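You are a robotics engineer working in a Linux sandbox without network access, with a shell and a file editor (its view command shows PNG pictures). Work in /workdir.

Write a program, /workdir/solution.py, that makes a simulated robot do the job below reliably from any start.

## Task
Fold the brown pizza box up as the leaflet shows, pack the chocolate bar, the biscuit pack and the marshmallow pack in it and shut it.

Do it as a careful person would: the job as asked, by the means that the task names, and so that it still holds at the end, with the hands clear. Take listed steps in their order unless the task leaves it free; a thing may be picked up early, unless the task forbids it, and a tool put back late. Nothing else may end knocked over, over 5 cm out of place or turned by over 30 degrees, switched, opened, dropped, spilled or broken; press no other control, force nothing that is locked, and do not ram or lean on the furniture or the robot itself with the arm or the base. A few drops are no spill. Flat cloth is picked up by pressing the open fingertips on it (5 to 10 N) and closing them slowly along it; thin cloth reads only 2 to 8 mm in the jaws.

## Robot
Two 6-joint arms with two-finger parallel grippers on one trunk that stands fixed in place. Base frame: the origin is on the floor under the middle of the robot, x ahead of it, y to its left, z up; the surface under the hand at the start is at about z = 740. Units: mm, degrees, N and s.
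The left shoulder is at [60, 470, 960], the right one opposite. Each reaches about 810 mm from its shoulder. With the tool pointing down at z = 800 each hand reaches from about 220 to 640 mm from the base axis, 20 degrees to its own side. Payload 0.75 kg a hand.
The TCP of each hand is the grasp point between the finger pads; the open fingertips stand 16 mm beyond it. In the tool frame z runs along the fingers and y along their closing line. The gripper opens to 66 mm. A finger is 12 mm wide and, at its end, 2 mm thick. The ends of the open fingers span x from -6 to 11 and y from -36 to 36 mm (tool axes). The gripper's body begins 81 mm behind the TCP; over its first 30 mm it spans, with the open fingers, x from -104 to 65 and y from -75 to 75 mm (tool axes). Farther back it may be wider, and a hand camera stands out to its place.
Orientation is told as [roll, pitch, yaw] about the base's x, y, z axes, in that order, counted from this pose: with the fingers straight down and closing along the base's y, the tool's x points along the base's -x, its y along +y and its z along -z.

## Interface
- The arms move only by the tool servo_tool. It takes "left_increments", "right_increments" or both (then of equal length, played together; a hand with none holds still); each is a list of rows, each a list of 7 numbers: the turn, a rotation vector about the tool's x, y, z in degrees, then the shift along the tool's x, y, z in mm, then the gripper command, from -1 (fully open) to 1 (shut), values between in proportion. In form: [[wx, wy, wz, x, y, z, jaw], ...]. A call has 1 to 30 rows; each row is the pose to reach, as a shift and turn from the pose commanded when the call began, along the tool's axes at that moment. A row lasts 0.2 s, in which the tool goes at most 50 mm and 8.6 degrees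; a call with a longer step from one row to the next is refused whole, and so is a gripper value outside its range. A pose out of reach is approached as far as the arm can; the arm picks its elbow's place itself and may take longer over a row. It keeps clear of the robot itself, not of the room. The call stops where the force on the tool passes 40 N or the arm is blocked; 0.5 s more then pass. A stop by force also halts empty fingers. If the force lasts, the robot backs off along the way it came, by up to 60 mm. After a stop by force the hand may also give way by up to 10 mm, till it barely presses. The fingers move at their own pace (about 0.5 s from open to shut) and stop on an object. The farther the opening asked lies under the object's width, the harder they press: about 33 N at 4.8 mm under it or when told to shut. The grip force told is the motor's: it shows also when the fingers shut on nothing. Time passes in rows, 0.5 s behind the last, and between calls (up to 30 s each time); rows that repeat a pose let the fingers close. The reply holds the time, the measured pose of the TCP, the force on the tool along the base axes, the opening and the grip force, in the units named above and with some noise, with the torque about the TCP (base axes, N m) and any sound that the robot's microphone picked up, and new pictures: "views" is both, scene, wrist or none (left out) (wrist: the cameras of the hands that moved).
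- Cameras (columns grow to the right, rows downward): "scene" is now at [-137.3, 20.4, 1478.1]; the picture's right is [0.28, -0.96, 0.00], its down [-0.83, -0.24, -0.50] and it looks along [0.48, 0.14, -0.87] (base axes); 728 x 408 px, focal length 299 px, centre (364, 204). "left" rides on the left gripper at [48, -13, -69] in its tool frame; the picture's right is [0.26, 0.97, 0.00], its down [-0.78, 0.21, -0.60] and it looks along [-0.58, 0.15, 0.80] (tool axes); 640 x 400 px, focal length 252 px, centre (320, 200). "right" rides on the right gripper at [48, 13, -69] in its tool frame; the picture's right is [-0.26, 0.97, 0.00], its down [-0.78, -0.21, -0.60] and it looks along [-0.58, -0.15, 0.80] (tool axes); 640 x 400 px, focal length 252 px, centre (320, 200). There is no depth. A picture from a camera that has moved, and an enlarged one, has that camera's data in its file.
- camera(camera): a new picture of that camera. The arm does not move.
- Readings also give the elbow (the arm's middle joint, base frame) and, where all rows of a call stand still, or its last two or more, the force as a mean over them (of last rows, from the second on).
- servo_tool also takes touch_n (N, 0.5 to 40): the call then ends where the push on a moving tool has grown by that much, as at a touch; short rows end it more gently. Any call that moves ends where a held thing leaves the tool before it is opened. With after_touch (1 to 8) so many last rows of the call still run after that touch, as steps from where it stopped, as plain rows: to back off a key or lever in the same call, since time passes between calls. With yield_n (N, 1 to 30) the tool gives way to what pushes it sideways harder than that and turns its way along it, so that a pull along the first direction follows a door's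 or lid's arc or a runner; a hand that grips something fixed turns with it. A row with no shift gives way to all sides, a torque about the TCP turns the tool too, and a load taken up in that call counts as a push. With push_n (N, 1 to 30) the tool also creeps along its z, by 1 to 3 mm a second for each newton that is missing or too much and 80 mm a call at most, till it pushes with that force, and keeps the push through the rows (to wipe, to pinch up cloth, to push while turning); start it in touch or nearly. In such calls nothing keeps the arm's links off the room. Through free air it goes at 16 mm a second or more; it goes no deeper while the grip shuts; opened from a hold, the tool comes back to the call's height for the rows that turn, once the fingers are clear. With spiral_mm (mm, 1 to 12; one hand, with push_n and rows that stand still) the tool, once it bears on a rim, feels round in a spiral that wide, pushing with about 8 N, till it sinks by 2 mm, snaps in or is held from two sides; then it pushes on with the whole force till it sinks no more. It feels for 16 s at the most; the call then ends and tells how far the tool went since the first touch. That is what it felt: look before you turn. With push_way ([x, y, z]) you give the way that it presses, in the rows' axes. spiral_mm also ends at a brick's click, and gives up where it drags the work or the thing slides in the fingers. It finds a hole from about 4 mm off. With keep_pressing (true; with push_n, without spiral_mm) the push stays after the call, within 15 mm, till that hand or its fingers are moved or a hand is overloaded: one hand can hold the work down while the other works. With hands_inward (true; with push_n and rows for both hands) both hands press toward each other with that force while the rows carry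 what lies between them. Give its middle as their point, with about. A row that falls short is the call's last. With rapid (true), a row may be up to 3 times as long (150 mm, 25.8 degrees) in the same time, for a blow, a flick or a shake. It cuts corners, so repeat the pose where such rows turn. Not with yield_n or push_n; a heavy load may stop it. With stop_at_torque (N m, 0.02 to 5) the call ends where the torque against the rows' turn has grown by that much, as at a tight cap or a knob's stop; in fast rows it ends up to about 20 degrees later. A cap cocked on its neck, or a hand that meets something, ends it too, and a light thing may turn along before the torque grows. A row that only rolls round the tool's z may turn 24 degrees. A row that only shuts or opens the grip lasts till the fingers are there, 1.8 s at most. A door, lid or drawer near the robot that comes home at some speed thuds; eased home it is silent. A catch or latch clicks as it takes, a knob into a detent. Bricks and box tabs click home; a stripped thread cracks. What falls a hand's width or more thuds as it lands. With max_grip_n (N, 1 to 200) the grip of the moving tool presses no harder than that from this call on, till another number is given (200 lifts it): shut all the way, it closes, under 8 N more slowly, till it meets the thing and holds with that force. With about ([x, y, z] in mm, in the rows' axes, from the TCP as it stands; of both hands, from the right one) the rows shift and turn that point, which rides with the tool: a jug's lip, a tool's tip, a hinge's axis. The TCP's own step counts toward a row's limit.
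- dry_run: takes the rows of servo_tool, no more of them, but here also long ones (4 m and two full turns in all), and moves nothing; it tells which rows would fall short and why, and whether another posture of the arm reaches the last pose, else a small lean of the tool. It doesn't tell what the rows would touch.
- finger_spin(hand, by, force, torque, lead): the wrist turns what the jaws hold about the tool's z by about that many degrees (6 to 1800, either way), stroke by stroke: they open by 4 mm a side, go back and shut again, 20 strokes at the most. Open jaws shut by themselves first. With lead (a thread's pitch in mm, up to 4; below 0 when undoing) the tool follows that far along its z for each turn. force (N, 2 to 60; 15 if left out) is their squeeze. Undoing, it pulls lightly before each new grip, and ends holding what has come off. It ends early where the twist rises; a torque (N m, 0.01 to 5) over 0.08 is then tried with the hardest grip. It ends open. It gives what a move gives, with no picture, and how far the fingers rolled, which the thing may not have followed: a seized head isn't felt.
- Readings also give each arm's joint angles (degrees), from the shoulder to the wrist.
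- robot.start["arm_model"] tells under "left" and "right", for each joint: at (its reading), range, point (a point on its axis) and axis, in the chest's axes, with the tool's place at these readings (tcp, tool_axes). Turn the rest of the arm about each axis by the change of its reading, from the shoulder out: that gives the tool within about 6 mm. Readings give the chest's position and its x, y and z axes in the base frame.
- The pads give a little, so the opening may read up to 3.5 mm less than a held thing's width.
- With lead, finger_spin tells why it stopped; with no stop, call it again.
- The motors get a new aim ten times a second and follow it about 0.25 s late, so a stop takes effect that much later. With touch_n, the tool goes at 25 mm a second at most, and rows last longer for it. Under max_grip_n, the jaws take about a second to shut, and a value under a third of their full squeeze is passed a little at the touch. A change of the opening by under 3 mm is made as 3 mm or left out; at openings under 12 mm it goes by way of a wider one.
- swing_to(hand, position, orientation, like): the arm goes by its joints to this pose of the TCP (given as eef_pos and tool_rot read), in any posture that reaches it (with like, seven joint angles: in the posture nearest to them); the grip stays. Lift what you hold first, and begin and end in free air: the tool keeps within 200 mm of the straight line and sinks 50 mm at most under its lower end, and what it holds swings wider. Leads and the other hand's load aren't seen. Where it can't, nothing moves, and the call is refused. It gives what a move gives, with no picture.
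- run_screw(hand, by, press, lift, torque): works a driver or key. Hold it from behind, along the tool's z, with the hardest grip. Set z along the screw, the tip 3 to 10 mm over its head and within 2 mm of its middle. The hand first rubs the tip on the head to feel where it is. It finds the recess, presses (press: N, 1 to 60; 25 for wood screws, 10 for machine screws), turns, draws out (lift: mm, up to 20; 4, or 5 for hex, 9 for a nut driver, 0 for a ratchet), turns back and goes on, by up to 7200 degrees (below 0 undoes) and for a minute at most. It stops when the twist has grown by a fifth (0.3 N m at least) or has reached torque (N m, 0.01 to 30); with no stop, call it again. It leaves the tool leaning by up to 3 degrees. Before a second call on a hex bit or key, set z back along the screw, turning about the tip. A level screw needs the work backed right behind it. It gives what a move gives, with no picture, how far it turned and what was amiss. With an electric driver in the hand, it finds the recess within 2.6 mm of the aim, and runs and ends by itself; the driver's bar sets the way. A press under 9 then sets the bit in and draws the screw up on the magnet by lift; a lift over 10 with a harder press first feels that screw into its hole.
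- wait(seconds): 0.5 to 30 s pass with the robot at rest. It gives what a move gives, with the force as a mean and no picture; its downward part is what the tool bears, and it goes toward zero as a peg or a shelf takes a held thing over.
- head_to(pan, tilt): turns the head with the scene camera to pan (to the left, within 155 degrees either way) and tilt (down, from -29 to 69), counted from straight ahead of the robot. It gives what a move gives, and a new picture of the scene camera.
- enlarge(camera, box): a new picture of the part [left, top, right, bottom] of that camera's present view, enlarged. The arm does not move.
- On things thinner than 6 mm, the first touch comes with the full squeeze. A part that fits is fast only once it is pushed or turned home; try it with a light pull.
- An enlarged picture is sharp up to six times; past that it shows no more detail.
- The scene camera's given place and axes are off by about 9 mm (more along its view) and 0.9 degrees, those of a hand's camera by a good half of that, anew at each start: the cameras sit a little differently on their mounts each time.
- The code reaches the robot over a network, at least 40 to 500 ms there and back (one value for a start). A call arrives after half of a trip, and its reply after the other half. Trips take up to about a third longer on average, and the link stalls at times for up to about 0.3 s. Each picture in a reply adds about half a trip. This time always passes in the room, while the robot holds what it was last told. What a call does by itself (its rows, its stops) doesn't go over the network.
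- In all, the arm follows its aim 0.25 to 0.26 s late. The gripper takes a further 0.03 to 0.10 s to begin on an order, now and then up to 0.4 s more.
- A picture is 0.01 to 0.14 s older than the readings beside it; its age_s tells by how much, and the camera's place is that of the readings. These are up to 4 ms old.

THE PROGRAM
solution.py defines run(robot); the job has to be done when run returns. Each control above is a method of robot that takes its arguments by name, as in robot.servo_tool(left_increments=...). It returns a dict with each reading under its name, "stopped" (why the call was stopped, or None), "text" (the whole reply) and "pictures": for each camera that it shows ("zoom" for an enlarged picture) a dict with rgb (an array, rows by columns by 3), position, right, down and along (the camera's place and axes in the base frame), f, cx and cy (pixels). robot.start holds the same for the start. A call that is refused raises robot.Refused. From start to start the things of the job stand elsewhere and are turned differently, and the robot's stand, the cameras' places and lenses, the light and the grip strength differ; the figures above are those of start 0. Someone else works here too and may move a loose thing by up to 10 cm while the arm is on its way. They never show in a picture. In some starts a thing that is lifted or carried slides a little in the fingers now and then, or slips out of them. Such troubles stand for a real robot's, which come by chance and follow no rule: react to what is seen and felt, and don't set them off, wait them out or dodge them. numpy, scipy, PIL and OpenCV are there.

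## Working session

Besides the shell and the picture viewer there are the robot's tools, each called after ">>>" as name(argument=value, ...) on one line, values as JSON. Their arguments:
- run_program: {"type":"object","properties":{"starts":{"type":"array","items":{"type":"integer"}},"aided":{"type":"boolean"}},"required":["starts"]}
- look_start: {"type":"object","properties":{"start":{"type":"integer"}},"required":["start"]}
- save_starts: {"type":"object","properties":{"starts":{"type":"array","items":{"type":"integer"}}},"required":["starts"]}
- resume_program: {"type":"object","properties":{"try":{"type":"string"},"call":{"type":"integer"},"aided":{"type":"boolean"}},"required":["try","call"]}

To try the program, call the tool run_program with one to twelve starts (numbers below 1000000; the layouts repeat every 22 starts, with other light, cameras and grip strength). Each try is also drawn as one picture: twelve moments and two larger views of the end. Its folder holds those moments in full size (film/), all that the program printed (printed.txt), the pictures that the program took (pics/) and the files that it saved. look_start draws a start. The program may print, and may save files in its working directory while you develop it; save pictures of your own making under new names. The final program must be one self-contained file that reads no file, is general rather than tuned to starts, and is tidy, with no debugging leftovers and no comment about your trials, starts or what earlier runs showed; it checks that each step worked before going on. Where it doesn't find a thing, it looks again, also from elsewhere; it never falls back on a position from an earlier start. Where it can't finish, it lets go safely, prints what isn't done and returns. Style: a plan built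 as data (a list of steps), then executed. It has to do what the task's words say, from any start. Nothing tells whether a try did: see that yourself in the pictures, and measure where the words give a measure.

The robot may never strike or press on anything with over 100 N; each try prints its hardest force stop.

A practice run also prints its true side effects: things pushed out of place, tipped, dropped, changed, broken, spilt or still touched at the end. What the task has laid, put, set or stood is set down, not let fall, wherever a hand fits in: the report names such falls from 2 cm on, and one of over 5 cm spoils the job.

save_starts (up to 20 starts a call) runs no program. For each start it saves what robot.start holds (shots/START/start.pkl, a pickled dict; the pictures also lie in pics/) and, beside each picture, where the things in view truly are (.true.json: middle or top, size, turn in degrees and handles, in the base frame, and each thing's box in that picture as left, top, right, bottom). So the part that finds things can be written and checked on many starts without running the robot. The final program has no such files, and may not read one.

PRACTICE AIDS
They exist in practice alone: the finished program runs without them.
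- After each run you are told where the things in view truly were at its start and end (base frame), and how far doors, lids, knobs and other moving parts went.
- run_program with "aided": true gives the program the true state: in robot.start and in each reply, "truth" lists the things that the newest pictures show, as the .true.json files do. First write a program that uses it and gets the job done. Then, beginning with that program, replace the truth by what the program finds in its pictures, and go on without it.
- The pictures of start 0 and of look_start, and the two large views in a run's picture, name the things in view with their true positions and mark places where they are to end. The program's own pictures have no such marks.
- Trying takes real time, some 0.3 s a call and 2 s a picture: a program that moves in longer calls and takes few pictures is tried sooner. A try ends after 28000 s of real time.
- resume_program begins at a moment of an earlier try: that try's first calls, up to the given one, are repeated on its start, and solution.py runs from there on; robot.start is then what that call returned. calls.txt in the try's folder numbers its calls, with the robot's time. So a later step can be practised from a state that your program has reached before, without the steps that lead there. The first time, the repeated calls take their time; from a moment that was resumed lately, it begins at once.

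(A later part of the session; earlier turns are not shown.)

```bash
cd /workdir && sed -n 560,870p src/f_job.py
```

```text
        if not -7 < self.gauge(crease.name) - min(rest, 97) < 12:
            raise Failed(f'the {crease.name} does not stay upright')

    def stand_side(self, side):
        sign = SIDES[side]
        crease = Crease(side + ' side', (91.5 * sign, 46 - 11 * sign), sign * X, 51.5, {'right': 40, 'left': 33}[side])
        self.stand(crease, (0, -125), 162, 92, (side + ' front ear', side + ' back ear'))

    def steady(self, hand, crease, toward, angle, depth=24., force=10.):
        """Pinches an upright panel and holds it at an angle, pressing it on the table; gives the goal for any angle."""
        point = crease.spot(angle, crease.length - depth)
        tools = [crease.turned(angle - 90) @ self.tool(lean, toward, s * crease.out) for lean in (22, 30, 38, 45) for s in (1, -1)]
        R = min(tools, key=lambda R: self.cost(hand, [self.at(point, R)]) + (GRIPPER[hand] @ R.T @ toward).max() / 100 + 1 + R[2, 2])
        self.go_over(hand, self.at(point + (depth + 20) * Z, R, width=OPEN), height=120, views='wrist')
        self.glance(hand)
        self.arms.move({hand: [self.at(point, R, width=30), Goal(), Goal(width=16), Goal(width=0), Goal(), Goal(), Goal(push=-force * Z), Goal()]},
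                       speed=12, max_grip_n=200)
        DEV.hand(self, hand, 'steady', crease.name)  # DEV
        if not self.holds_card(hand):
            raise Failed(f'the {crease.name} is not between the fingers')
        self.eye.expect(crease.name, angle, 2)
        return lambda other: self.at(crease.spot(other, crease.length - depth), crease.turned(other - angle) @ R)

    def let_go(self, hand, height=110):
        self.arms.move({hand: [self.relaxed(hand, 0), Goal(width=26), Goal(), Goal(self.arms.pose(hand)[0] + 45 * Z), self.lifted(hand, height)]})

    def fold_ear(self, side, end):
        """One hand holds a side wall leaning out a little, so that its ear swings clear of the floor. A finger of
        the other sweeps the ear round, and the jaws squeeze it toward the wall."""
        hand, sign = 'right' if end > 0 else 'left', SIDES[side]
        name, wall = f'{side} {"back" if end > 0 else "front"} ear', Crease(side + ' side', (91.5 * sign, -40 * end), sign * X, 51.5)
        self.gauge(name, -75, 115)
        held = self.steady(OTHER[hand], wall, end * Y, 86)

        def sweeping(style, angle, lift=0.):
            R, E = turn(Z * np.interp(angle, (-20, 70), (style[1], 0))) @ style[0], turn(Z * sign * end * angle)
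            outer, normal = np.sign(sign * R[0, 1]), sign * E @ X
            point = [93.5 * sign, 93.2 * end, 32 + lift] + 40 * end * E @ Y + (CARD / 2 + standoff(R, -outer, normal, 19)) * normal
            width = np.clip(95.5 - sign * point[0] + np.interp(angle, (124, 142), (12, 0)), 14, OPEN)
            return self.at(point, R, -outer * width / 2, width)
        first, last = self.eye.angle(name) - 18, 154
        styles = [(self.tool(lean, -end * Y, s * X), -veer * end) for lean in range(15, 41, 5) for s in (1, -1) for veer in (0, 20, 35)]
        style = min(styles, key=lambda style: 1 + style[0][2, 2] + abs(style[1]) / 200
                    + self.cost(hand, [sweeping(style, angle) for angle in (first, 0, 40, 100, last)]))
        DEV.log('style', style[0][:, 2] * 10, style[1], [round(self.cost(hand, [sweeping(style, angle)]), 1) for angle in (first, 0, 40, 100, last)])  # DEV
        above = sweeping(style, 0, 45)
        self.go_over(hand, Goal(above.p, above.R, OPEN), height=110, views='wrist')
        self.glance(hand)
        first = self.eye.angle(name) - 18
        self.arms.move({hand: [sweeping(style, first, 40), sweeping(style, first), Goal()]})
        self.arms.move({hand: [sweeping(style, angle) for angle in np.linspace(first, 124, 20)] + [Goal()]}, speed=9)
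        DEV.look(self, hand)  # DEV
        DEV.hand(self, hand, 'half', name, side + ' side')  # DEV
        self.arms.move({hand: [sweeping(style, angle) for angle in np.linspace(130, last, 5)] + [Goal()] * 10}, speed=6)
        DEV.look(self, hand)  # DEV
        DEV.hand(self, hand, 'full', name, side + ' side')  # DEV
        self.arms.move({hand: [sweeping(style, angle) for angle in np.linspace(146, 66, 9)] + [sweeping(style, 66, 70)]}, speed=10)
        self.arms.move({OTHER[hand]: [held(91.5), Goal()]})
        self.let_go(OTHER[hand])
        DEV.look(self, hand)  # DEV
        DEV.hand(self, hand, 'left', name, side + ' side')  # DEV
        self.eye.expect(name, 87, 6)
        self.eye.expect(wall.name, 91, 2)
        self.clear(*HANDS)
        self.recheck()
        self.gauge(wall.name)
        if not 62 < self.gauge(name, -75, 115) < 100:
            raise Failed(f'the {name} does not stay folded')

    def raise_front(self):
        """Lifts the front wall upright by the edge of the inner wall that hangs on it."""
        hand, crease = 'left', Crease('inner', (0, -154.2), -Y, 48.1)
        front, rim = self.eye.angle('front'), self.eye.angle('rim')
        crease.point = on_panel('inner', crease.point, {'front': front, 'rim': rim})
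        self.hold('right', np.array([0, 125, CARD]), -Y)
        base = self.choose_base(hand, crease, [(crease.spot(0, 25), 0), (crease.spot(38, 25), 38), (np.array([0, -80, 90]), 15)])
        self.take(hand, crease, base, inset=11, slope=front + rim)
        radius = np.clip(self.tip(hand, low_corner(base))[2] - crease.point[2], crease.length - GRASP, crease.length - 4)

        def carried(front, over):
            point = on_panel('inner', (0, -154.2 - radius, CARD / 2), {'front': front, 'inner': over})
            return self.at(point, crease.turned(min(15, front + over - 90)) @ base, push=-2 * Z)
        self.arms.move({hand: [carried(*pose) for pose in np.linspace((front, 90 - front), (55, 50), 8)]
                        + [carried(*pose) for pose in np.linspace((55, 50), (92, 25), 8)] + [Goal()] * 14})
        DEV.look(self, hand)  # DEV
        DEV.hand(self, hand, 'up', 'front', 'rim', 'inner', 'right front ear', 'right side')  # DEV
        self.arms.move({hand: [carried(*pose) for pose in np.linspace((92, 25), (58, 32), 6)]
                        + [Goal(push=REST), Goal(width=30), Goal(width=48), Goal(), self.lifted(hand, 150)]})
        DEV.look(self, hand)  # DEV
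        DEV.hand(self, hand, 'left', 'front', 'rim', 'inner', 'right front ear', 'right side')  # DEV
        self.clear(hand)
        for name, angle, spread in (('front', 47, 8), ('rim', 1, 1), ('inner', 38, 3)):
            self.eye.expect(name, angle, spread)
        self.recheck('front')
        DEV.state(self, 'raised')  # DEV
        if self.eye.angle('front') < RAISED:
            raise Failed('the front wall does not stay up')

    def roll_inner(self):
        """One fingertip takes the inner wall over and down while the other backs the front wall."""
        if self.arms.clicks >= 2:
            return self.check_front()
        if self.eye.angle('front') < RAISED:
            self.raise_front()
        hand, crease, base = 'left', Crease('inner', (0, -96.6), -Y, 51.3), self.tool(13, -X, -Y)
        front, over = self.eye.angle('front'), self.eye.angle('rim') + self.eye.angle('inner')
        fresh = over < 70

        def pushing(front, over, outside=0., squeeze=0.):
            rim = np.interp(over, (60, 130, 180), (0, 10, 60))
            point = on_panel('inner', (-55, -193, -outside), {'front': front, 'rim': rim, 'inner': over - rim})
            lean = min(35 if fresh else 20, .8 * (180 - over))
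            width = 52 if over < 90 else min(52, (point[1] + 98.1 + np.interp(over, (90, 130), (4, 0))) / np.cos(np.radians(lean)))
            return self.inner(crease, base, point, -lean, width, max(0, width - squeeze), -np.interp(over, (60, 120, 150, 175), (0, 8, 6, 3)) * Z)

        def backing(front, lean, width=OPEN, outside=0., push=0.):
            return self.outer(crease, base, on_panel('front', (-55, -138, -outside), {'front': front}), -lean, width, width, push * Y)
        if not self.arms.goal['right'].push.any():
            self.hold('right', np.array([0, 125, CARD]), -Y)
        names = 'front', 'rim', 'inner', 'right front ear', 'right side', 'left front ear', 'left side'  # DEV
        if fresh:
            upright = 90, max(45, over)
            start, path = pushing(front, over, 22), np.r_[np.linspace((front, over), upright, 8), np.linspace(upright, (90, 130), 12)]
            self.go_over(hand, start, height=150)
        else:                                           # it has been rolled over before: the outer finger leads
            first, path = backing(front, 45, outside=10), np.linspace((90, 105), (90, 130), 6)
            self.go_over(hand, Goal(first.p - 45 * first.R[:, 2], first.R, OPEN), height=150)
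            self.arms.move({hand: [first] + [backing(angle, lean, push=push) for angle, lean, push in np.linspace((front, 45, 0), (91, 30, 5), 8)]
                            + [Goal(), backing(91, 30, 45, push=5), Goal(), backing(91, 20, 45, push=4)]}, speed=8)
            DEV.look(self, hand); DEV.hand(self, hand, 'backed', *names)  # DEV
        moved = self.arms.attempt({hand: [pushing(*pose) for pose in path] + [Goal()]}, speed=8)
        DEV.hand(self, hand, 'over', *names)  # DEV
        down = [pushing(90, over, 0, np.interp(over, (130, 165, 180), (0, 4, 10))) for over in np.linspace(130, 180, 14)]
        moved = moved and self.arms.attempt({hand: down + [Goal()] * 3}, speed=6)
        DEV.look(self, hand); DEV.hand(self, hand, 'shut', *names)  # DEV
        if moved and 4 < self.arms.width(hand) < 20:
            self.lock_tabs()
        self.arms.move({hand: [self.relaxed(hand, 0), Goal(width=OPEN), Goal(), Goal(), self.lifted(hand, 110)]})
        self.clear(*HANDS)
        self.check_front()

    def lock_tabs(self):
        """Presses on the rim and eases the squeeze on the walls, till the tabs are heard to click."""
        arms, R = self.arms, self.tool(38, -X, X)
        beside = self.at(np.array([86., 0, 98]), R, width=0)
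        self.go_over('right', beside, height=100)
        top, seated = np.array([65, self.tip('left', 2.5)[1] - 1, 56]), False
        for force in (25, 28, 30, 32, 32, 34):
            if not seated:
                arms.move({'right': [self.at(top - 20 * R[:, 2], R), Goal()]}, speed=16)
                arms.trim('right')
                self.bear_down('right', self.at(top, R), 20)
            self.press('right', force)
            miss = self.tip('right', 2.5) - top
            DEV.log('miss', top, miss)  # DEV
            seated = miss[2] > -7
            if not seated:                              # it has slid off the rim
                arms.move({'right': [self.relaxed('right', 0), self.at(top + miss * [1, 1, 0] + 16 * Z, R)]}, speed=10)
                top[1] -= 4 * np.sign(miss[1])
                continue
            for width, grip in ((0, 200), (0, 5), (12.5, 200)):
                arms.move({'left': [Goal(width=width)] + [Goal()] * 5}, max_grip_n=grip)
                DEV.hand(self, 'left', 'eased', 'front', 'rim', 'inner')  # DEV
            DEV.hand(self, 'right', 'top', 'front', 'rim', 'inner')  # DEV
            if arms.clicks >= 2:
                self.press('right', 32)
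                arms.move({'right': [Goal()] * 28})     # the creases settle
                DEV.hand(self, 'right', 'home', 'front', 'rim', 'inner')  # DEV
                break
        arms.attempt({'right': [self.relaxed('right', 0), self.at(top - 20 * R[:, 2], R), beside]})

    def check_front(self):
        for name in ('front', 'rim', 'inner', 'right side', 'left side', 'right front ear', 'left front ear'):
            self.eye.expect(name, 90, 1)
        self.recheck('front')
        if self.eye.angle('front') < 80:
            self.eye.expect('rim', 20, 5)
            self.eye.expect('inner', 85, 8)
            self.recheck('front', 'inner')
            self.arms.clicks = 0
            raise Failed('the tabs have not locked')
        self.eye.expect('front', 90, 1)

    def raise_back(self):
        """Lifts the lid by its flap and draws it taut, which stands the back wall up; then lays it out again."""
        arms, hand, crease = self.arms, 'right', Crease('flap', (0, 331), Y, 41.7)
        self.hold('left', np.array([0, 25, CARD]), Y, 24)
        base = self.choose_base(hand, crease, [(crease.spot(0, 25), 0), (crease.spot(38, 25), 38), (crease.spot(55, 30), -35),
                                               (np.array([0, 40, 260]), 0)])
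        self.take(hand, crease, base)

        def carried(back, lid, flap, pull):
            point = on_panel('flap', (0, 331 + crease.length - GRASP, CARD / 2), dict(back=back, lid=lid, flap=flap))
            return self.at(point, crease.turned(back + lid + flap - 90) @ base, push=pull * crease.turned(back + lid) @ Y)

        def arc(*poses):
            return [carried(*pose) for a, b in zip(poses, poses[1:]) for pose in np.linspace(a, b, 7)[1:]]
        upright, flat = (91, 14, -10, 11), (0, 0, 55, 9)
        arms.move({hand: arc((0, 0, 60, 0), (40, 6, 40, 5), upright) + [Goal()] * 3}, speed=22)
        DEV.look(self, hand); DEV.hand(self, hand, 'up', 'back', 'lid', 'flap')  # DEV
        arms.move({hand: arc(upright, (45, 0, 35, 2), flat)}, speed=22)
        arms.move({hand: [Goal(push=arms.goal[hand].push - 5 * Z)] + [Goal()] * 29})
        DEV.look(self, hand); DEV.hand(self, hand, 'down', 'back', 'lid', 'flap'); DEV.hand(self, 'left')  # DEV
        self.crease_flap(hand, crease, base)

    def crease_flap(self, hand, crease, base):
        """Folds the pinched flap a little past upright; it keeps the spring that will hold the lid shut."""
        self.bend(hand, crease, base, 60, 102)
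        self.bend(hand, crease, base, 102, 72)
        self.arms.move({hand: [self.relaxed(hand, 0), Goal(width=40), Goal(), Goal(), self.lifted(hand, 110)]})
        self.clear(*HANDS)
        self.eye.expect('back', 4, 5)
        self.eye.expect('lid', -3, 5)
        self.eye.expect('flap', 56, 8)
        self.eye.limp = {'back', 'lid'}
        self.recheck('flap')

    def stand_wing(self, side):
        self.stand(Crease(side + ' wing', (87.3 * SIDES[side], 272), SIDES[side] * X, 43.2, 35), (0, 25), 168, 102)

    def lift_lid(self):
        """Takes the lid up by a wing, which pivots a little in the jaws, till the back wall stands; lets it sink to where it stays."""
        arms, hand, wing = self.arms, 'right', 99.
        if self.eye.angle('back') < 15 and self.gauge('left wing') < 88:
            self.stand_wing('left')
        self.hold('left', np.array([-25, 0, CARD]), Y, 20)

        def carried(base, back, lid, off=0.):
            point = on_panel('right wing', (115 + off, 245, CARD / 2), {'back': back, 'lid': lid, 'right wing': wing})
            return self.at(point, turn(X * (back + lid)) @ turn(Y * (90 - wing)) @ turn(-.14 * X * back) @ base)
        arc = np.linspace((0, 0), (87, 4), 14)
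        base = min((self.tool(50, -Y, s * X) for s in (1, -1)),
                   key=lambda base: self.cost(hand, [carried(base, *pose) for pose in arc[[0, 6, 13]]]))
        DEV.log('base', base[:, 2], base[:, 0], [round(self.cost(hand, [carried(base, *pose)]), 1) for pose in arc[[0, 6, 13]]])  # DEV
        DEV.log([np.int32(joints_of(hand, g.p, g.R)).tolist() for g in [carried(base, *pose) for pose in arc[::3]]])  # DEV
        above = carried(base, 0, 0, 45)
        self.go_over(hand, Goal(above.p, above.R, OPEN), height=120, views='wrist')
        self.glance(hand)
        rest = self.eye.angle('back'), self.eye.angle('lid')
        arms.move({hand: [carried(base, *rest, 45), Goal(width=36), carried(base, *rest), Goal(width=16), Goal(width=0)] + [Goal()] * 4},
                  speed=12, max_grip_n=14)
        DEV.hand(self, hand, 'wing', 'right wing', 'back', 'lid')  # DEV
        if not self.holds_card(hand):
            raise Failed('the wing is not between the fingers')
        arms.move({hand: [carried(base, *pose) for pose in arc[1:]] + [Goal()] * 14}, speed=22)
        DEV.look(self, hand); DEV.hand(self, hand, 'up', 'right wing', 'back', 'lid')  # DEV
        arms.move({hand: [carried(base, *pose) for pose in arc[:4:-1]] + [Goal(), Goal(width=30), Goal(), Goal(), carried(base, *arc[5], 50)]}, speed=22)
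        DEV.hand(self, hand, 'left', 'right wing', 'back', 'lid')  # DEV
        self.clear(*HANDS, height=230)
        self.eye.expect('back', 30, 12)
        self.eye.expect('lid', 0, 6)
        self.recheck('back', 'lid')
        if self.eye.angle('back') + self.eye.angle('lid') < 16:
            raise Failed('the lid has not stayed up')

    # ----- the packs

    def lookouts(self):
        """Pictures of the table from the head and then from the left hand, each turned in several ways."""
        for pan, tilt in HEAD:
            self.turn_head(pan, tilt)
            yield self.overview
        for veer in (-70, 0, 50):
            home = self.home('left')
            reply = self.arms.move({'left': [Goal(home.p, turn(Z * veer) @ home.R, OPEN), Goal()]}, views='wrist')
            yield self.eye.see('left', reply['pictures']['left'], reply)

    def find_pack(self, name):
        """Where a pack lies on the table: x, y, yaw."""
        for view in self.lookouts():
            pose, fit = self.eye.fit_pack(view, name)
            DEV.log('pack', name, pose, round(fit, 2), DEV.pack(name))  # DEV
            if fit > .5:
                return pose
        raise Failed(f'the {name} is not to be seen')

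    def close_look(self, name, pose):
        """The pose of a pack in the picture that the last move brought from the left hand."""
        if DEV.fake: return pose  # DEV
        near, fit = self.eye.fit_pack(self.eye.see('left', self.arms.reply['pictures']['left'], self.arms.reply), name, pose)
        DEV.log('near', near, round(fit, 2), DEV.pack(name)); DEV.keep(self, 'left', self.arms.reply['pictures']['left'], {})  # DEV
        if fit < .6 or np.linalg.norm(near - pose) > 30:
            raise Failed(f'the {name} is no longer where it was')
        return near

    def on_pack(self, pose, grasp, height, width=None):
        """The goal that has the fingertips at a height on both sides of a pack's middle; grasp is the lean along it and the side."""
        way = turn(Z * pose[2]) @ X
        R = self.tool(grasp[0], way, grasp[1] * np.cross(Z, way))
        return Goal(np.r_[pose[:2], TABLE + height] - R @ [low_corner(R), 0, TIP_Z], R, width, REST)

    def slot(self, spot, shift=0.):
        """The pose of a pack that lies at a spot of the box frame (X, Y, turn), shifted along X."""
        origin, B = self.eye.box()
        return np.r_[(origin + B @ [spot[0] + shift, spot[1], 0])[:2], self.eye.x[Eye.BOX][2] + spot[2]]

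    def carry(self, start, end, grasp, height=105):
        """Goals that take a pack level from above one pose to above another, turning the way that is easier."""
        ends = [np.r_[end[:2], start[2] + (end[2] - start[2]) % 360 - back] for back in (0, 360)]
        return min(([self.on_pack(pose, grasp, height) for pose in np.linspace(start, end, 10)] for end in ends),
                   key=lambda goals: max(strain('left', goal.p, goal.R) for goal in goals))

    def way_past(self, name, pose, pull):
        """The direction, as nearly toward the left shoulder as can be, in which a pack slides so far clear of the box."""
        box, inward = cv2.dilate(footprint(self.eye.box_hulls()), disc(5)), unit(np.r_[SHOULDER['left'][:2] - pose[:2], 0])

        def cost(veer):
            swept = np.vstack([pack_hull(name, pose + shift * turn(Z * veer) @ inward) for shift in (12, pull)])
            return (footprint([swept]) & box).sum() + abs(veer) / 5
        return turn(Z * min(range(-60, 61, 10), key=cost)) @ inward
```

```bash
cd /workdir && cat src/g_plan.py src/e_move.py; cat dev/fake2.py; cat S L
```

```text
# ------------------------------------------------------------------------------------------- the plan

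CLOSE, NEAR = (10, 14, 3.5), (24, 26, 8)                # how near its station the box has to be: x, y, yaw
TRIES = 4
TRIES = 3  # DEV
# Each step: what it does, how near its station the box is brought first (None: left where it is), action, arguments.
PLAN = [
    ('find the blank', None, Job.survey, ()),
    ('find where the hands truly are', None, Job.calibrate, ()),
    ('make room for the box', None, Job.make_room, ()),
    ('stand the right side up', CLOSE, Job.stand_side, ('right',)),
    ('stand the left side up', CLOSE, Job.stand_side, ('left',)),
    ('fold the right front ear in', CLOSE, Job.fold_ear, ('right', -1)),
    ('fold the left front ear in', CLOSE, Job.fold_ear, ('left', -1)),
    ('fold the right back ear in', CLOSE, Job.fold_ear, ('right', 1)),
    ('fold the left back ear in', CLOSE, Job.fold_ear, ('left', 1)),
    ('raise the front wall', CLOSE, Job.raise_front, ()),
    ('roll the inner wall over and lock its tabs', None, Job.roll_inner, ()),
    ('crease the back wall and fold the flap', CLOSE, Job.raise_back, ()),
    ('fold the left wing', CLOSE, Job.stand_wing, ('left',)),
    ('fold the right wing', CLOSE, Job.stand_wing, ('right',)),
    ('raise the back wall', CLOSE, Job.lift_lid, ()),
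    ('pack the chocolate bar', NEAR, Job.pack, ('chocolate bar', -42, 0)),
    ('pack the biscuit pack', NEAR, Job.pack, ('biscuit pack', 20, -27)),
    ('pack the marshmallow pack', NEAR, Job.pack, ('marshmallow pack', 51, -4)),
    ('shut the lid and tuck its flap in', NEAR, Job.shut, ())]


def perform(robot, job, words, slack, action, arguments):
    """Does a step; after a failure the hands withdraw, the box is looked at anew and the step begins again."""
    for attempt in range(TRIES):
        try:
            if attempt and job.overview:
                job.recheck(*job.eye.limp)
            if slack:
                job.drag(np.array(slack) / (1.4 if attempt else 1))
            action(job, *arguments)
            return True
        except (Failed, robot.Refused) as trouble:
            print(f'{words}: {trouble}')
            DEV.trouble(job)  # DEV
            job.withdraw()
    return False


def run(robot):
    job = Job(robot)
    for k, step in enumerate(PLAN):
        if not perform(robot, job, *step):
            print('Not done:', '; '.join(words for words, *_ in PLAN[k:]))
            return
    print('The box is folded, packed and shut.')
# --------------------------------------------------------------------------------------------- moving

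OPEN = 66.


def limited(last, pose):
    """The pose, or as much of the way to it as one row can go."""
    step, twist = pose[0] - last[0], turn_of(pose[1] @ last[1].T)
    share = 1 / max(1, np.linalg.norm(step) / 49, np.linalg.norm(twist) / 8.4)
    return last[0] + share * step, turn(share * twist) @ last[1]


class Goal:
    """Where a hand is to be: its true pose, its opening and the force it is to exert (base frame).

    What is left out stays as it was. A goal marked free is reached by the joints instead of on a line.
    """

    def __init__(self, p=None, R=None, width=None, push=None, free=False):
        self.p, self.R, self.width, self.push, self.free = p, R, width, push, free

    def after(self, last):
        return Goal(*[getattr(last, k) if getattr(self, k) is None else getattr(self, k)
                      for k in ('p', 'R', 'width', 'push')], self.free)


class Arms:
    """Moves the hands to true poses, allowing for joint offsets, joint friction and softness."""

    def __init__(self, robot, eye):
        self.robot, self.eye, self.reply = robot, eye, robot.start
        self.goal, self.sent, self.q, self.way, self.clicks = {}, {}, {}, {}, 0
        for hand in HANDS:
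            self.take_over(hand, min(OPEN, self.width(hand)))

    def call(self, name, **arguments):
        reply = getattr(self.robot, name)(**arguments)
        DEV.called(reply)  # DEV
        if 'left_eef_pos' in reply:
            self.reply = reply
            self.clicks += ''.join(re.findall('heard.*', reply['text'])).count('click')
        return reply

    def width(self, hand):
        return self.reply[hand + '_grip_width']

    def grip(self, hand):
        return self.reply[hand + '_grasp_force']

    def force(self, hand):
        return np.array(self.reply[hand + '_contact_force'], float)

    def torque(self, hand):
        return np.array(self.reply[hand + '_wrist_torque'], float)

    def pose(self, hand):
        """Where the hand truly is."""
        return chain(hand, joints_of(hand, *read_pose(self.reply, hand)) + self.eye.offsets(hand))[:2]

    def take_over(self, hand, width):
        """Starts afresh from where the hand is read to be."""
        self.sent[hand] = read_pose(self.reply, hand)
        self.q[hand], self.way[hand] = joints_of(hand, *self.sent[hand]), np.zeros(6)
        self.goal[hand] = Goal(*self.pose(hand), width, np.zeros(3))

    def trim(self, hand):
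        """In free air: takes what the hand lies off its goal into the next move."""
        if DEV.fake: return  # DEV
        (p, R), (p_goal, R_goal) = read_pose(self.reply, hand), chain(hand, self.q[hand])[:2]
        self.sent[hand] = (self.sent[hand][0] + .8 * (p - p_goal), turn(.8 * turn_of(R @ R_goal.T)) @ self.sent[hand][1])

    def rows(self, hand, goals, speed, spin):
        rows, last = [], self.goal[hand]
        for goal in goals:
            goal = goal.after(last)
            if goal.free:
                qa, qb = joints_of(hand, last.p, last.R), joints_of(hand, goal.p, goal.R)

                def between(u):
                    return chain(hand, qa + u * (qb - qa))[:2]
            else:
                def between(u):
                    return last.p + u * (goal.p - last.p), turn(u * turn_of(goal.R @ last.R.T)) @ last.R
            poses = [between(u) for u in np.linspace(0, 1, 9)]
            count = 8 * max(max(np.linalg.norm(b[0] - a[0]) / speed, np.linalg.norm(turn_of(b[1] @ a[1].T)) / spin)
                            for a, b in zip(poses, poses[1:]))
            count = max(1, int(np.ceil(max(count, np.linalg.norm(goal.push - last.push) / 7) - 1e-3)))
            rows += [Goal(*between(u), goal.width, last.push + u * (goal.push - last.push))
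                     for u in np.arange(1, count + 1) / count]
            last = goal
        return rows

    def command(self, hand, goal):
        """The pose to ask for, so that the hand comes to its goal."""
        q = joints_of(hand, goal.p, goal.R) - self.eye.offsets(hand)
        self.way[hand] = np.clip(self.way[hand] * (not goal.push.any()) + wrap(q - self.q[hand]) / .1, -1, 1)
        self.q[hand] = q
        if DEV.fake: return goal.p, goal.R  # DEV
        p, _, points, axes = chain(hand, q)
        lead = PLAY * self.way[hand] + np.cross(axes, p - points) @ goal.push / 1000 / STIFFNESS
        lead[1] -= .23 + .0031 * (np.linalg.norm((p - SHOULDER[hand])[:2]) - 450)
        lead[4] -= .12
        return chain(hand, q + lead)[:2]

    def move(self, paths, speed=28., spin=6.5, views=None, carrying=False, **options):
        """Takes each hand named through its goals; a hand that presses on something keeps pressing, even after a stop."""
        paths = {hand: self.rows(hand, goals, speed, spin) for hand, goals in paths.items()}
        holding = {hand: goal for hand, goal in self.goal.items() if hand not in paths and goal.push.any()}
        paths.update({hand: [goal] for hand, goal in holding.items()})
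        count = max(map(len, paths.values()))
        for first in range(0, count, 30):
            arguments = dict(options, views=views) if views and first + 30 >= count else dict(options)
            for hand, rows in paths.items():
                (p0, R0), increments = self.sent[hand], []
                for k in range(first, min(count, first + 30)):
                    self.goal[hand] = goal = rows[min(k, len(rows) - 1)]
                    self.sent[hand] = p, R = limited(self.sent[hand], self.command(hand, goal))
                    increments.append(np.r_[turn_of(R0.T @ R), R0.T @ (p - p0), 1 - 2 * goal.width / OPEN].tolist())
                arguments[hand + '_increments'] = increments
            reply = self.call('servo_tool', **arguments)
            trouble = reply['stopped'] or ''.join(re.findall('.*out of reach.*', reply['text']))
            if trouble:
                row = re.search(r'row (\d+)', trouble)
                done = first + (int(row[1]) if row else 0)
                rest = {hand: rows[min(done, len(rows) - 1):] for hand, rows in paths.items()}
                for hand in paths:
                    self.take_over(hand, rest[hand][0].width)
                self.goal.update(holding)
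                if carrying or not row or 'held thing' not in trouble:
                    raise Stopped(f'a move ended early: {trouble}')
                return self.move(rest, speed, spin, views, **options)
        return reply

    def attempt(self, paths, **options):
        """A move that may well be stopped; tells whether it ran to its end."""
        try:
            return bool(self.move(paths, **options))
        except Stopped:
            return False

"""kinematics-only stand-in: python3 dev/fake2.py START..  (reach, step size, clearance, python errors of solution.py)"""
import sys,os,pickle,json,numpy as np
D_=f'/workdir/tmp/f{os.environ.get("K",0)}'; os.makedirs(D_,exist_ok=True); os.chdir(D_); sys.path.insert(0,'/workdir/dev'); import body
from scipy.spatial.transform import Rotation as Rot
from scipy.spatial import cKDTree
class Fake:
    class Refused(Exception): pass
    def __init__(s,n,G):
        s.worst={}; s.G=G; s.start=pickle.load(open(f'/workdir/shots/{n}/start.pkl','rb')); d={}
        for c in ['scene','left','right']:
            for x in json.load(open(f'/workdir/shots/{n}/pics/000_{c}.true.json'))['things']: d[x['name']]=x
        s.things=d; b=d['brown pizza box']; s.fake_box=eval(os.environ['BOX']) if 'BOX' in os.environ else [*b['centre'][:2],b['yaw']%360]
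        s.st=dict(s.start,left_grasp_force=10,right_grasp_force=10); s.n=0; s.w={'left':66,'right':66}; s.P={h:G['read_pose'](s.st,h) for h in s.w}; s.rows=0; s.pics=0; s.msgs=[]
    def resume(s,job):
        for h in s.w: s.P[h]=job.arms.sent[h]=(job.arms.goal[h].p,job.arms.goal[h].R); s.w[h]=job.arms.goal[h].width
        job.eye.x[:30]=0
    def chk(s,h,p,R):
        G=s.G; q=G['joints_of'](h,p,R); D=np.linalg.norm(p-199.8*R[:,2]-G['SHOULDER'][h]); bad=[]
        k=getattr(G['DEV'],'step',0); m=max((min(603-D,(70-q[1]-78.8)*3),h[0]+'f'),(q[4]*2,h[0]+'p'),((175-abs(q[3]))/2,h[0]+'r'),((175-abs(q[5]))/2,h[0]+'6'),key=lambda v:-v[0]); s.worst[k]=min(s.worst.get(k,(999,)),m)
        if D>592: bad.append(f'far{D:.0f}')
        if q[4]<8 or q[4]>125: bad.append('pitch')
        if q[1]+78.8>67: bad.append(f'sh{q[1]+78.8:.0f}')
        if abs(q[3])>170 or abs(q[5])>172: bad.append(f'roll{q[3]:.0f},{q[4]:.0f},{q[5]:.0f}')
        p0,R0=s.P[h]
        if np.linalg.norm(p-p0)>49.5 or np.linalg.norm(G['turn_of'](R@R0.T))>8.55: bad.append('STEP')
        o=G['OTHER'][h]; A=body.cloud(h,p,R,s.w[h])
        if np.linalg.norm(p-s.P[o][0])<400:
            d=body.clearance(A,body.cloud(o,*s.P[o],s.w[o]))
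            if d<15: bad.append(f'hands{d:.0f}'); os.environ.get('V') and print(s.n,h,round(d),p.round(),R[:,0].round(1),s.P[o][0].round(),s.P[o][1][:,0].round(1))
        if A[0][:,2].min()<745: bad.append(f'table{A[0][:,2].min():.0f}')
        Q=np.vstack(A); s.worst[k]=min(s.worst[k],(np.maximum(Q[:,0]-170,Q[:,2]-880).min(),h[0]+'P'))
        if ((Q[:,0]<178)&(Q[:,2]<895)).any(): bad.append('plate')
        s.P[h]=(p,R); s.st[h+'_eef_pos']=list(p); s.st[h+'_tool_rot']=list(Rot.from_matrix(R@G['DOWN']).as_euler('xyz',degrees=True)); s.st[h+'_grip_width']=s.w[h]
        return f'{s.n}{h[0]}:{",".join(bad)}' if bad else None
    def out(s):
        r=dict(s.st); r['pictures']=dict(s.start['pictures']); r['pictures']['zoom']=r['pictures']['scene']; return r
    def servo_tool(s,**k):
        s.n+=1; s.n=s.G['DEV'].n+1; P=dict(s.P); ms={}; s.pics+=bool(k.get('views'))
        n=len(k.get('left_increments') or k['right_increments']); s.rows+=n
        for i in range(n):
            for h in ('left','right'):
                if h+'_increments' in k:
                    r=k[h+'_increments'][i]; p,R=P[h]; s.w[h]=max(2,33*(1-r[6])); m=s.chk(h,p+R@r[3:6],R@Rot.from_rotvec(np.radians(r[:3])).as_matrix())
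                    if m: ms.setdefault(h,[]).append(m)
        for m in ms.values(): s.msgs.append(m[len(m)//2])
        return s.out()
    def __getattr__(s,name):
        def f(**k): s.n+=1; s.pics+=1; return s.out()
        return f
def patch(G,n):
    G['Eye'].fit_pack=lambda e,v,name,pose=None,inside=False:(G['DEV'].pack(name),1)
    if n%22!=8: G['Eye'].bulk=lambda e,v:np.zeros(G['MAP'].shape[:2],np.float32)
    else:
        import glob,cv2
        d=pickle.load(open(sorted(glob.glob('/workdir/runs/090_start%s/v[0-9]*.pkl'%os.environ.get('O',30)))[-3],'rb')); d['picture']['rgb']=cv2.imdecode(d['picture']['rgb'],-1)
        def th(job,pan,tilt):
            job.arms.call('head_to',pan=pan,tilt=tilt); job.eye.x[:6]=d['eye']['x'][:6]; job.eye.gains=d['eye']['gains']; job.overview=job.eye.see('scene',d['picture'],d['reply'])
        G['Job'].turn_head=th
for n in (sys.argv[1:] if sys.argv[1]!='all' else range(22)):
    G={'__name__':'x'}; exec(compile(open('/workdir/solution.py').read(),'solution.py','exec'),G)
    f=Fake(int(n),G); patch(G,int(n)); G['run'](f); os.environ.get('W') and (print(' '.join(f'{k}:{v[0]:.0f}{v[1]}' for k,v in f.worst.items() if v[0]<25)) or sys.exit()); print('start',n,'calls',f.n,'pics',f.pics,'s',f.rows//5,' '.join(f.msgs[:14]),len(f.msgs) or '')
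#!/bin/bash
# short log: S RUNDIRPREFIX [regex] [cols]
for d in /workdir/runs/$1*; do echo "# ${d##*/}"; cat $d/log.txt | grep -E "${2:-TROUBLE|STOP|GAVE|END|gauge|sought|poor|heard}" | sed 's/  */ /g; s/\[ /[/g' | cut -c1-${3:-170}; done
#!/bin/bash
# L RUN FROM TO [cols]
grep -v "stops so far" /workdir/runs/$1*/log.txt | awk -v a=$2 -v b=$3 '$1>=a && $1<=b' | sed 's/  */ /g; s/\[ /[/g; s/<run_path>.//' | cut -c1-${4:-180}
```

```bash
cd /workdir && ./S 111_start381 "TROUBLE|STOP|GAVE|END|displace|hauled|steady" 260; ./S 111_start448 "TROUBLE|STOP|GAVE|END|displace|hauled" 260
```

```text
# 111_start381
146 STOP stopped in row 18 (right hand): the held thing left the tool; the commanded pose is now the measured one
189 steady r [93 39 29] [92 39 30] F [-1 -3 5] w 1.9 g 31.5 rs 86.3
205 steady r [-94 39 32] [-95 39 32] F [-6 -4 5] w 1.9 g 31.0 ls 86.5
221 steady l [93 -40 29] [95 -40 28] F [0 1 5] w 1.9 g 30.8 rs 86.4
237 steady l [-95 -38 31] [-93 -38 31] F [0 1 5] w 1.9 g 30.7 ls 86.2
437 STOP stopped in row 1 (right hand): the force on the tool passed its limit at 67 N (the readings are from after the stop); th
519 == 16 displace t 1161.8
519 displace (-30, -50, -18)
522 steady l [-96 -39 34] [-94 -39 34] F [-5 2 1] w 1.9 g 30.7 ls 89.3
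523 TROUBLE perform displace haul move <run_path>.Stopped: a move ended early: left hand out of reach, approached as far as the arm can: row 11 (row 11: joint 2 at its end (1 is at the shoulder); short by 6.0 mm and 1.0 degrees)
526 displace (-30, -50, -18)
529 steady l [-91 -38 37] [-90 -38 37] F [7 -2 1] w 1.9 g 30.8 ls 89.7
530 TROUBLE perform displace haul move <run_path>.Stopped: a move ended early: left hand out of reach, approached as far as the arm can: row 2 (row 2: joint 2 at its end (1 is at the shoulder); short by 4.0 mm and 1.0 degrees)
533 displace (-30, -50, -18)
536 steady l [-95 -38 34] [-93 -38 34] F [-11 6 1] w 1.9 g 30.8 ls 89.8
537 TROUBLE perform displace haul move <run_path>.Stopped: a move ended early: left hand out of reach, approached as far as the arm can: row 2 (row 2: joint 2 at its end (1 is at the shoulder); short by 5.0 mm and 1.0 degrees)
539 GAVE UP
539 END t 1225.1
# 111_start448
18 STOP stopped in row 9 (left hand): the held thing left the tool; the commanded pose is now the measured one
18 TROUBLE perform make_room transfer move <run_path>.Stopped: a move ended early: stopped in row 9 (left hand): the held thing left the tool; the commanded pose is now the measured one
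552 == 16 displace t 1358.6
552 displace (-30, -50, -18)
556 TROUBLE perform displace haul move <run_path>.Stopped: a move ended early: left hand out of reach, approached as far as the arm can: row 9 (row 9: joint 2 at its end (1 is at the shoulder); short by 4.0 mm and 1.0 degrees)
561 displace (-30, -50, -18)
565 TROUBLE perform displace haul move <run_path>.Stopped: a move ended early: left hand out of reach, approached as far as the arm can: row 2 (row 2: joint 2 at its end (1 is at the shoulder); short by 7.0 mm and 1.0 degrees)
568 displace (-30, -50, -18)
572 TROUBLE perform displace haul move <run_path>.Stopped: a move ended early: left hand out of reach, approached as far as the arm can: row 2 (row 2: joint 2 at its end (1 is at the shoulder); short by 7.0 mm and 1.0 degrees)
574 GAVE UP
574 END t 1427.7
```

```bash
cd /workdir && ./S 111 "displace|hauled" 230 | grep -v "^#" | head -90
```

```text
623 == 16 displace t 1520.1
623 displace (30, 50, 20)
627 hauled l [89 -40 33] [91 -40 33] F [0 0 1] w 2.0 g 23.3 rs 90.8
630 hauled box [448.5 4.7 201.6] 0.8 [443.0, 7.0, 741.0] 202.0 0 back 23~1/24 lid -1~2/-2 flap 54~0/53 rbe 87~2/86 rw 97~2/97 lbe 86~0/85 lw 96~0/96
634 hauled l [87 -42 33] [85 -42 33] F [0 -1 0] w 2.0 g 22.9 rs 90.6
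637 hauled box [423.8 -37. 184.4] 0.93 [419.0, -35.0, 741.0] 185.0 0 back 22~1/23 lid -1~1/-2 flap 54~0/53 rbe 87~2/86 rw 97~2/97 lbe 86~0/85 lw 96~0/95
661 == 19 displace t 1643.9
661 displace (30, 50, 20)
665 hauled l [97 -39 33] [99 -39 33] F [1 0 0] w 2.0 g 22.8 rs 90.5
668 hauled box [441. -2.8 199.1] 0.82 [436.0, -1.0, 741.0] 199.0 0 back 22~1/22 lid -1~1/-2 flap 54~0/53 rbe 87~2/86 rw 97~2/97 lbe 86~0/85 lw 96~0/95
672 hauled l [87 -44 31] [85 -44 31] F [0 -1 0] w 2.0 g 23.1 rs 90.2
675 hauled box [424.1 -35.6 185. ] 0.93 [419.0, -34.0, 741.0] 185.0 0 back 21~1/22 lid -1~1/-2 flap 54~0/53 rbe 87~2/86 rw 97~1/97 lbe 86~0/85 lw 96~0/95
611 == 16 displace t 1385.9
611 displace (-20, 30, 16)
615 hauled l [91 -40 32] [92 -40 32] F [0 1 0] w 1.7 g 32.5 rs 89.9
618 hauled box [396.6 -14.8 197. ] 0.97 [402.0, -13.0, 741.0] 197.0 0 back 20~1/21 lid -1~1/-1 flap 54~0/52 rbe 83~2/84 rw 96~3/96 lbe 86~0/85 lw 94~0/93
622 hauled l [92 -43 32] [90 -43 32] F [2 -2 0] w 1.7 g 33.0 rs 90.3
625 hauled box [419.5 -38.5 183. ] 0.9 [425.0, -37.0, 741.0] 183.0 0 back 20~1/20 lid -1~1/-2 flap 54~0/52 rbe 83~2/84 rw 96~2/96 lbe 86~0/85 lw 94~0/93
657 == 19 displace t 1518.1
657 displace (-20, 30, 16)
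661 hauled l [89 -40 32] [91 -40 32] F [0 2 1] w 2.0 g 33.1 rs 89.6
664 hauled box [397.9 -17.2 195.9] 0.97 [404.0, -15.0, 741.0] 196.0 0 back 19~1/19 lid -1~1/-2 flap 54~0/52 rbe 83~2/84 rw 96~2/96 lbe 86~0/85 lw 94~0/93
668 hauled l [93 -44 32] [91 -44 32] F [2 -5 0] w 1.7 g 33.1 rs 90.4
671 hauled box [419. -37.9 183.7] 0.93 [425.0, -36.0, 741.0] 184.0 0 back 18~1/18 lid -1~1/-2 flap 54~0/52 rbe 83~2/84 rw 96~2/96 lbe 86~0/85 lw 94~0/93
528 == 16 displace t 1198.9
528 displace (30, 50, 20)
532 hauled l [92 -39 33] [94 -39 33] F [0 2 0] w 2.0 g 22.1 rs 89.8
535 hauled box [448.3 1.3 200.2] 0.88 [445.0, -2.0, 741.0] 200.0 0 back 22~1/22 lid -1~1/-2 flap 54~0/52 rbe 83~2/83 rw 96~3/96 lbe 85~0/85 lw 92~0/92
539 hauled l [85 -45 33] [83 -45 33] F [1 -3 1] w 2.0 g 21.5 rs 89.8
542 hauled box [425.4 -34.5 184.4] 0.92 [423.0, -38.0, 741.0] 184.0 0 back 21~1/22 lid -1~1/-2 flap 54~0/52 rbe 83~2/83 rw 95~2/96 lbe 86~0/85 lw 92~0/91
575 == 19 displace t 1332.2
575 displace (30, 50, 20)
579 hauled l [95 -40 31] [97 -40 31] F [0 3 0] w 2.0 g 21.8 rs 89.8
582 hauled box [444. -0.5 199.2] 0.92 [441.0, -4.0, 741.0] 199.0 0 back 21~1/21 lid -2~1/-2 flap 53~0/52 rbe 83~2/83 rw 96~2/96 lbe 86~0/85 lw 92~0/91
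586 hauled l [86 -46 33] [84 -46 33] F [1 -3 0] w 2.0 g 21.7 rs 89.8
589 hauled box [426.4 -33.3 185.3] 0.92 [424.0, -37.0, 741.0] 185.0 0 back 21~1/21 lid -2~1/-2 flap 53~0/52 rbe 83~2/83 rw 96~2/96 lbe 86~0/85 lw 92~0/91
596 == 16 displace t 1272.6
596 displace (50, 20, 6)
600 hauled l [94 -40 33] [95 -40 33] F [0 0 0] w 1.8 g 32.6 rs 90.0
603 hauled box [463.6 -25.9 186.8] 0.86 [461.0, -26.0, 741.0] 187.0 0 back 21~1/23 lid 1~1/-1 flap 54~0/52 rbe 83~2/84 rw 97~3/97 lbe 85~0/85 lw 93~0/92
607 hauled l [84 -43 33] [86 -43 33] F [-2 1 0] w 1.8 g 33.2 rs 89.9
610 hauled box [422.4 -39.8 183.1] 0.94 [420.0, -39.0, 741.0] 183.0 0 back 22~1/22 lid -1~1/-1 flap 54~0/52 rbe 83~2/84 rw 97~3/97 lbe 85~0/85 lw 93~0/92
642 == 19 displace t 1398.8
642 displace (50, 20, 6)
646 hauled l [96 -40 32] [97 -40 32] F [2 -1 1] w 1.8 g 32.8 rs 90.1
649 hauled box [462.3 -28.6 186.1] 0.86 [459.0, -29.0, 741.0] 186.0 0 back 19~1/22 lid 0~1/-2 flap 54~0/52 rbe 83~2/84 rw 97~2/97 lbe 85~0/85 lw 93~0/92
653 hauled l [81 -42 35] [83 -42 35] F [-4 2 4] w 1.8 g 33.0 rs 89.5
656 hauled box [423.2 -36.3 184.5] 0.95 [421.0, -36.0, 741.0] 185.0 0 back 21~1/21 lid -1~1/-2 flap 53~0/52 rbe 83~2/84 rw 98~2/97 lbe 85~0/85 lw 93~0/92
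591 == 16 displace t 1325.3
591 displace (50, 20, 6)
595 hauled l [95 -41 32] [97 -41 32] F [1 -2 1] w 1.8 g 32.6 rs 90.2
598 hauled box [462.1 -27.1 185.7] 0.9 [466.0, -27.0, 741.0] 186.0 0 back 18~1/18 lid -1~1/-2 flap 54~0/52 rbe 82~2/83 rw 96~2/95 lbe 86~0/86 lw 94~0/94
602 hauled l [87 -43 31] [89 -43 31] F [-2 2 -1] w 1.8 g 33.5 rs 90.2
605 hauled box [420.5 -40.7 183.5] 0.93 [425.0, -41.0, 741.0] 184.0 0 back 18~1/18 lid -1~1/-2 flap 54~0/52 rbe 82~2/83 rw 96~2/95 lbe 86~0/86 lw 94~0/94
638 == 19 displace t 1455.7
638 displace (50, 20, 6)
642 hauled l [93 -40 33] [95 -40 33] F [0 1 0] w 1.8 g 32.7 rs 90.2
645 hauled box [464.6 -26.3 187.2] 0.84 [468.0, -27.0, 741.0] 187.0 0 back 16~1/18 lid -0~1/-2 flap 53~0/52 rbe 82~2/83 rw 96~2/95 lbe 86~0/86 lw 94~0/94
649 hauled l [80 -44 31] [82 -44 31] F [-2 2 0] w 1.8 g 33.2 rs 89.8
652 hauled box [425.7 -36.1 184.7] 0.93 [430.0, -36.0, 741.0] 185.0 0 back 18~1/18 lid -1~1/-2 flap 53~0/52 rbe 82~2/83 rw 96~2/95 lbe 86~0/86 lw 94~0/94
545 == 16 displace t 1270.7
545 displace (30, 50, 20)
549 hauled l [93 -39 34] [95 -39 34] F [0 2 0] w 2.0 g 21.9 rs 90.4
552 hauled box [445.4 -0. 199. ] 0.91 [454.0, -1.0, 741.0] 199.0 0 inner 90~1/87 back 20~1/20 lid -1~1/-2 flap 54~0/52 rbe 84~2/84 rw 96~1/96 lbe 85~0/85 lw 96~0/95
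556 hauled l [86 -46 33] [84 -46 33] F [1 -4 1] w 2.0 g 21.6 rs 90.3
559 hauled box [425.6 -39.3 183.1] 0.93 [434.0, -40.0, 741.0] 183.0 0 inner 90~1/87 back 19~1/19 lid -1~1/-2 flap 54~0/52 rbe 84~2/84 rw 96~1/96 lbe 86~0/85 lw 96~0/95
583 == 19 displace t 1388.3
583 displace (30, 50, 20)
587 hauled l [95 -40 32] [97 -40 32] F [0 0 0] w 2.0 g 22.2 rs 90.4
590 hauled box [445.1 -0.5 199.4] 0.91 [453.0, -2.0, 741.0] 199.0 0 inner 90~1/87 back 18~1/18 lid -1~1/-2 flap 54~0/52 rbe 84~2/84 rw 96~1/96 lbe 86~0/85 lw 96~0/95
594 hauled l [86 -44 33] [84 -44 33] F [1 -3 0] w 2.0 g 22.0 rs 90.2
597 hauled box [424. -34.6 185.3] 0.95 [432.0, -36.0, 741.0] 185.0 0 inner 90~1/87 back 18~1/19 lid -1~1/-2 flap 54~0/52 rbe 84~2/84 rw 96~1/96 lbe 86~0/85 lw 96~0/95
519 == 16 displace t 1161.8
519 displace (-30, -50, -18)
523 TROUBLE perform displace haul move <run_path>.Stopped: a move ended early: left hand out of reach, approached as far as the arm can: row 11 (row 11: joint 2 at its end (1 is at the shoulder); short by 6.0 mm and 1.0 degrees)
526 displace (-30, -50, -18)
530 TROUBLE perform displace haul move <run_path>.Stopped: a move ended early: left hand out of reach, approached as far as the arm can: row 2 (row 2: joint 2 at its end (1 is at the shoulder); short by 4.0 mm and 1.0 degrees)
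533 displace (-30, -50, -18)
537 TROUBLE perform displace haul move <run_path>.Stopped: a move ended early: left hand out of reach, approached as far as the arm can: row 2 (row 2: joint 2 at its end (1 is at the shoulder); short by 5.0 mm and 1.0 degrees)
629 == 16 displace t 1568.6
629 displace (-60, 20, 10)
633 hauled l [-99 -40 37] [-98 -40 37] F [-2 1 2] w 1.9 g 31.9 ls 90.8
636 hauled box [364.1 -7.4 189.2] 0.77 [368.0, -2.0, 741.0] 190.0 0 back 19~1/20 lid -0~1/-2 flap 55~0/53 rbe 85~2/83 rw 94~3/94 ls 93~1/91 lbe 89~0/87
640 hauled l [-91 -42 36] [-89 -42 35] F [2 -1 0] w 1.9 g 31.6 ls 89.7
643 hauled box [416.1 -26.3 178.3] 0.8 [420.0, -20.0, 741.0] 179.0 0 back 18~1/19 lid -0~1/-2 flap 55~0/53 rbe 85~2/83 rw 94~3/94 lbe 89~0/87
684 == 19 displace t 1735.0
684 displace (-60, 20, 10)
688 hauled l [-97 -41 32] [-95 -41 32] F [-3 2 0] w 1.9 g 32.0 ls 90.3
691 hauled box [361.2 -6.4 188.6] 0.78 [366.0, -1.0, 741.0] 189.0 0 back 17~1/19 lid -0~1/-2 flap 55~0/53 rbe 85~2/83 rw 96~3/94 lbe 89~0/87
695 hauled l [-91 -39 32] [-89 -39 32] F [7 -5 0] w 1.9 g 32.2 ls 89.4
```

```bash
cd /workdir && ./L 111_start381 418 450 330; grep -n "^43[4-9]\b\|^ *43[4-9]" runs/111_start381/calls.txt | cut -c1-300; ls runs/111_start381 | head -30; ls runs/111_start381/pics | tail -100 | tr '\n' ' '
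```

```text
419 dragged box [422. -42.3 180.9] 0.93 [427.0, -40.0, 742.0] 181.0 0 flap 55~0/52 rbe 85~2/84 lbe 85~1/84 lw 100~1/98
424 hold [0. 5. -8.7] l [-33 22 1] [33 22 1] F [-5 8 20] w 65.6 g 0.0
424 base [0. 0. -1.] [0. -1. 0.]
434 seat -2.2 -62 r [146 274 -1] [80 273 1] F [-5 -2 19] w 65.9 g 0.6 rw 0.1
436 stage r [132 273 5] [83 273 1] F [4 3 37] w 49.0 g 12.0 rw 8.9
437 STOP stopped in row 1 (right hand): the force on the tool passed its limit at 67 N (the readings are from after the stop); th
437 stage r [136 273 7] [84 272 2] F [4 0 8] w 52.2 g 0.0 rw 0.9
438 rolled r [142 273 26] [76 273 26] F [-4 -2 -3] w 65.9 g 0.1 rw 0.9
445 seat -2.3 -38 r [146 272 -1] [80 272 2] F [-1 0 20] w 65.9 g 0.0 rw 0.9
447 stage r [131 273 5] [84 273 2] F [5 2 29] w 46.7 g 11.4 rw 8.8
448 stage r [129 273 10] [84 273 2] F [6 1 29] w 46.4 g 11.6 rw 14.8
449 stage r [128 273 15] [84 273 2] F [5 3 29] w 45.8 g 11.4 rw 21.1
450 stage r [126 273 19] [84 273 3] F [6 2 26] w 45.4 g 12.2 rw 27.2
434:434 971.1 s servo_tool
435:435 972.8 s servo_tool
436:436 976.1 s servo_tool
437:437 977.0 s servo_tool
438:438 979.5 s servo_tool
439:439 981.3 s servo_tool
calls.txt
ck00.pkl
ck01.pkl
ck02.pkl
ck03.pkl
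ck04.pkl
ck05.pkl
ck06.pkl
ck07.pkl
ck08.pkl
ck09.pkl
ck10.pkl
ck11.pkl
ck12.pkl
ck13.pkl
ck14.pkl
ck15.pkl
film
film.png
fit004_scene.jpg
fit011_scene.jpg
fit014_scene.jpg
fit019_scene.jpg
fit024_scene.jpg
fit026_scene.jpg
fit029_scene.jpg
fit031_scene.jpg
fit036_right.jpg
fit036_scene.jpg
fit050_right.jpg
469_zoom.json 469_zoom.png 471_zoom.json 471_zoom.png 473_zoom.json 473_zoom.png 477_left.json 477_left.png 477_right.json 477_right.png 478_zoom.json 478_zoom.png 491_left.json 491_left.png 491_right.json 491_right.png 492_left.json 492_left.png 492_right.json 492_right.png 493_zoom.json 493_zoom.png 505_left.json 505_left.png 505_right.json 505_right.png 506_left.json 506_left.png 506_right.json 506_right.png 507_zoom.json 507_zoom.png 522_left.json 522_left.png 522_right.json 522_right.png 523_zoom.json 523_zoom.png 528_right.json 528_right.png 530_right.json 530_right.png 531_right.json 531_right.png 533_right.json 533_right.png 535_right.json 535_right.png 537_right.json 537_right.png 539_right.json 539_right.png 541_right.json 541_right.png 543_right.json 543_right.png 546_zoom.json 546_zoom.png 549_zoom.json 549_zoom.png 553_left.json 553_left.png 553_right.json 553_right.png 554_zoom.json 554_zoom.png 557_right.json 557_right.png 561_zoom.json 561_zoom.png 562_scene.json 562_scene.png 563_left.json 563_left.png 564_left.json 564_left.png 568_left.json 568_left.png 569_zoom.json 569_zoom.png 571_left.json 571_left.png 574_zoom.json 574_zoom.png 575_left.json 575_left.png 576_zoom.json 576_zoom.png 581_zoom.json 581_zoom.png 582_left.json 582_left.png 584_zoom.json 584_zoom.png 589_zoom.json 589_zoom.png 590_left.json 590_left.png 591_zoom.json 591_zoom.png 
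```

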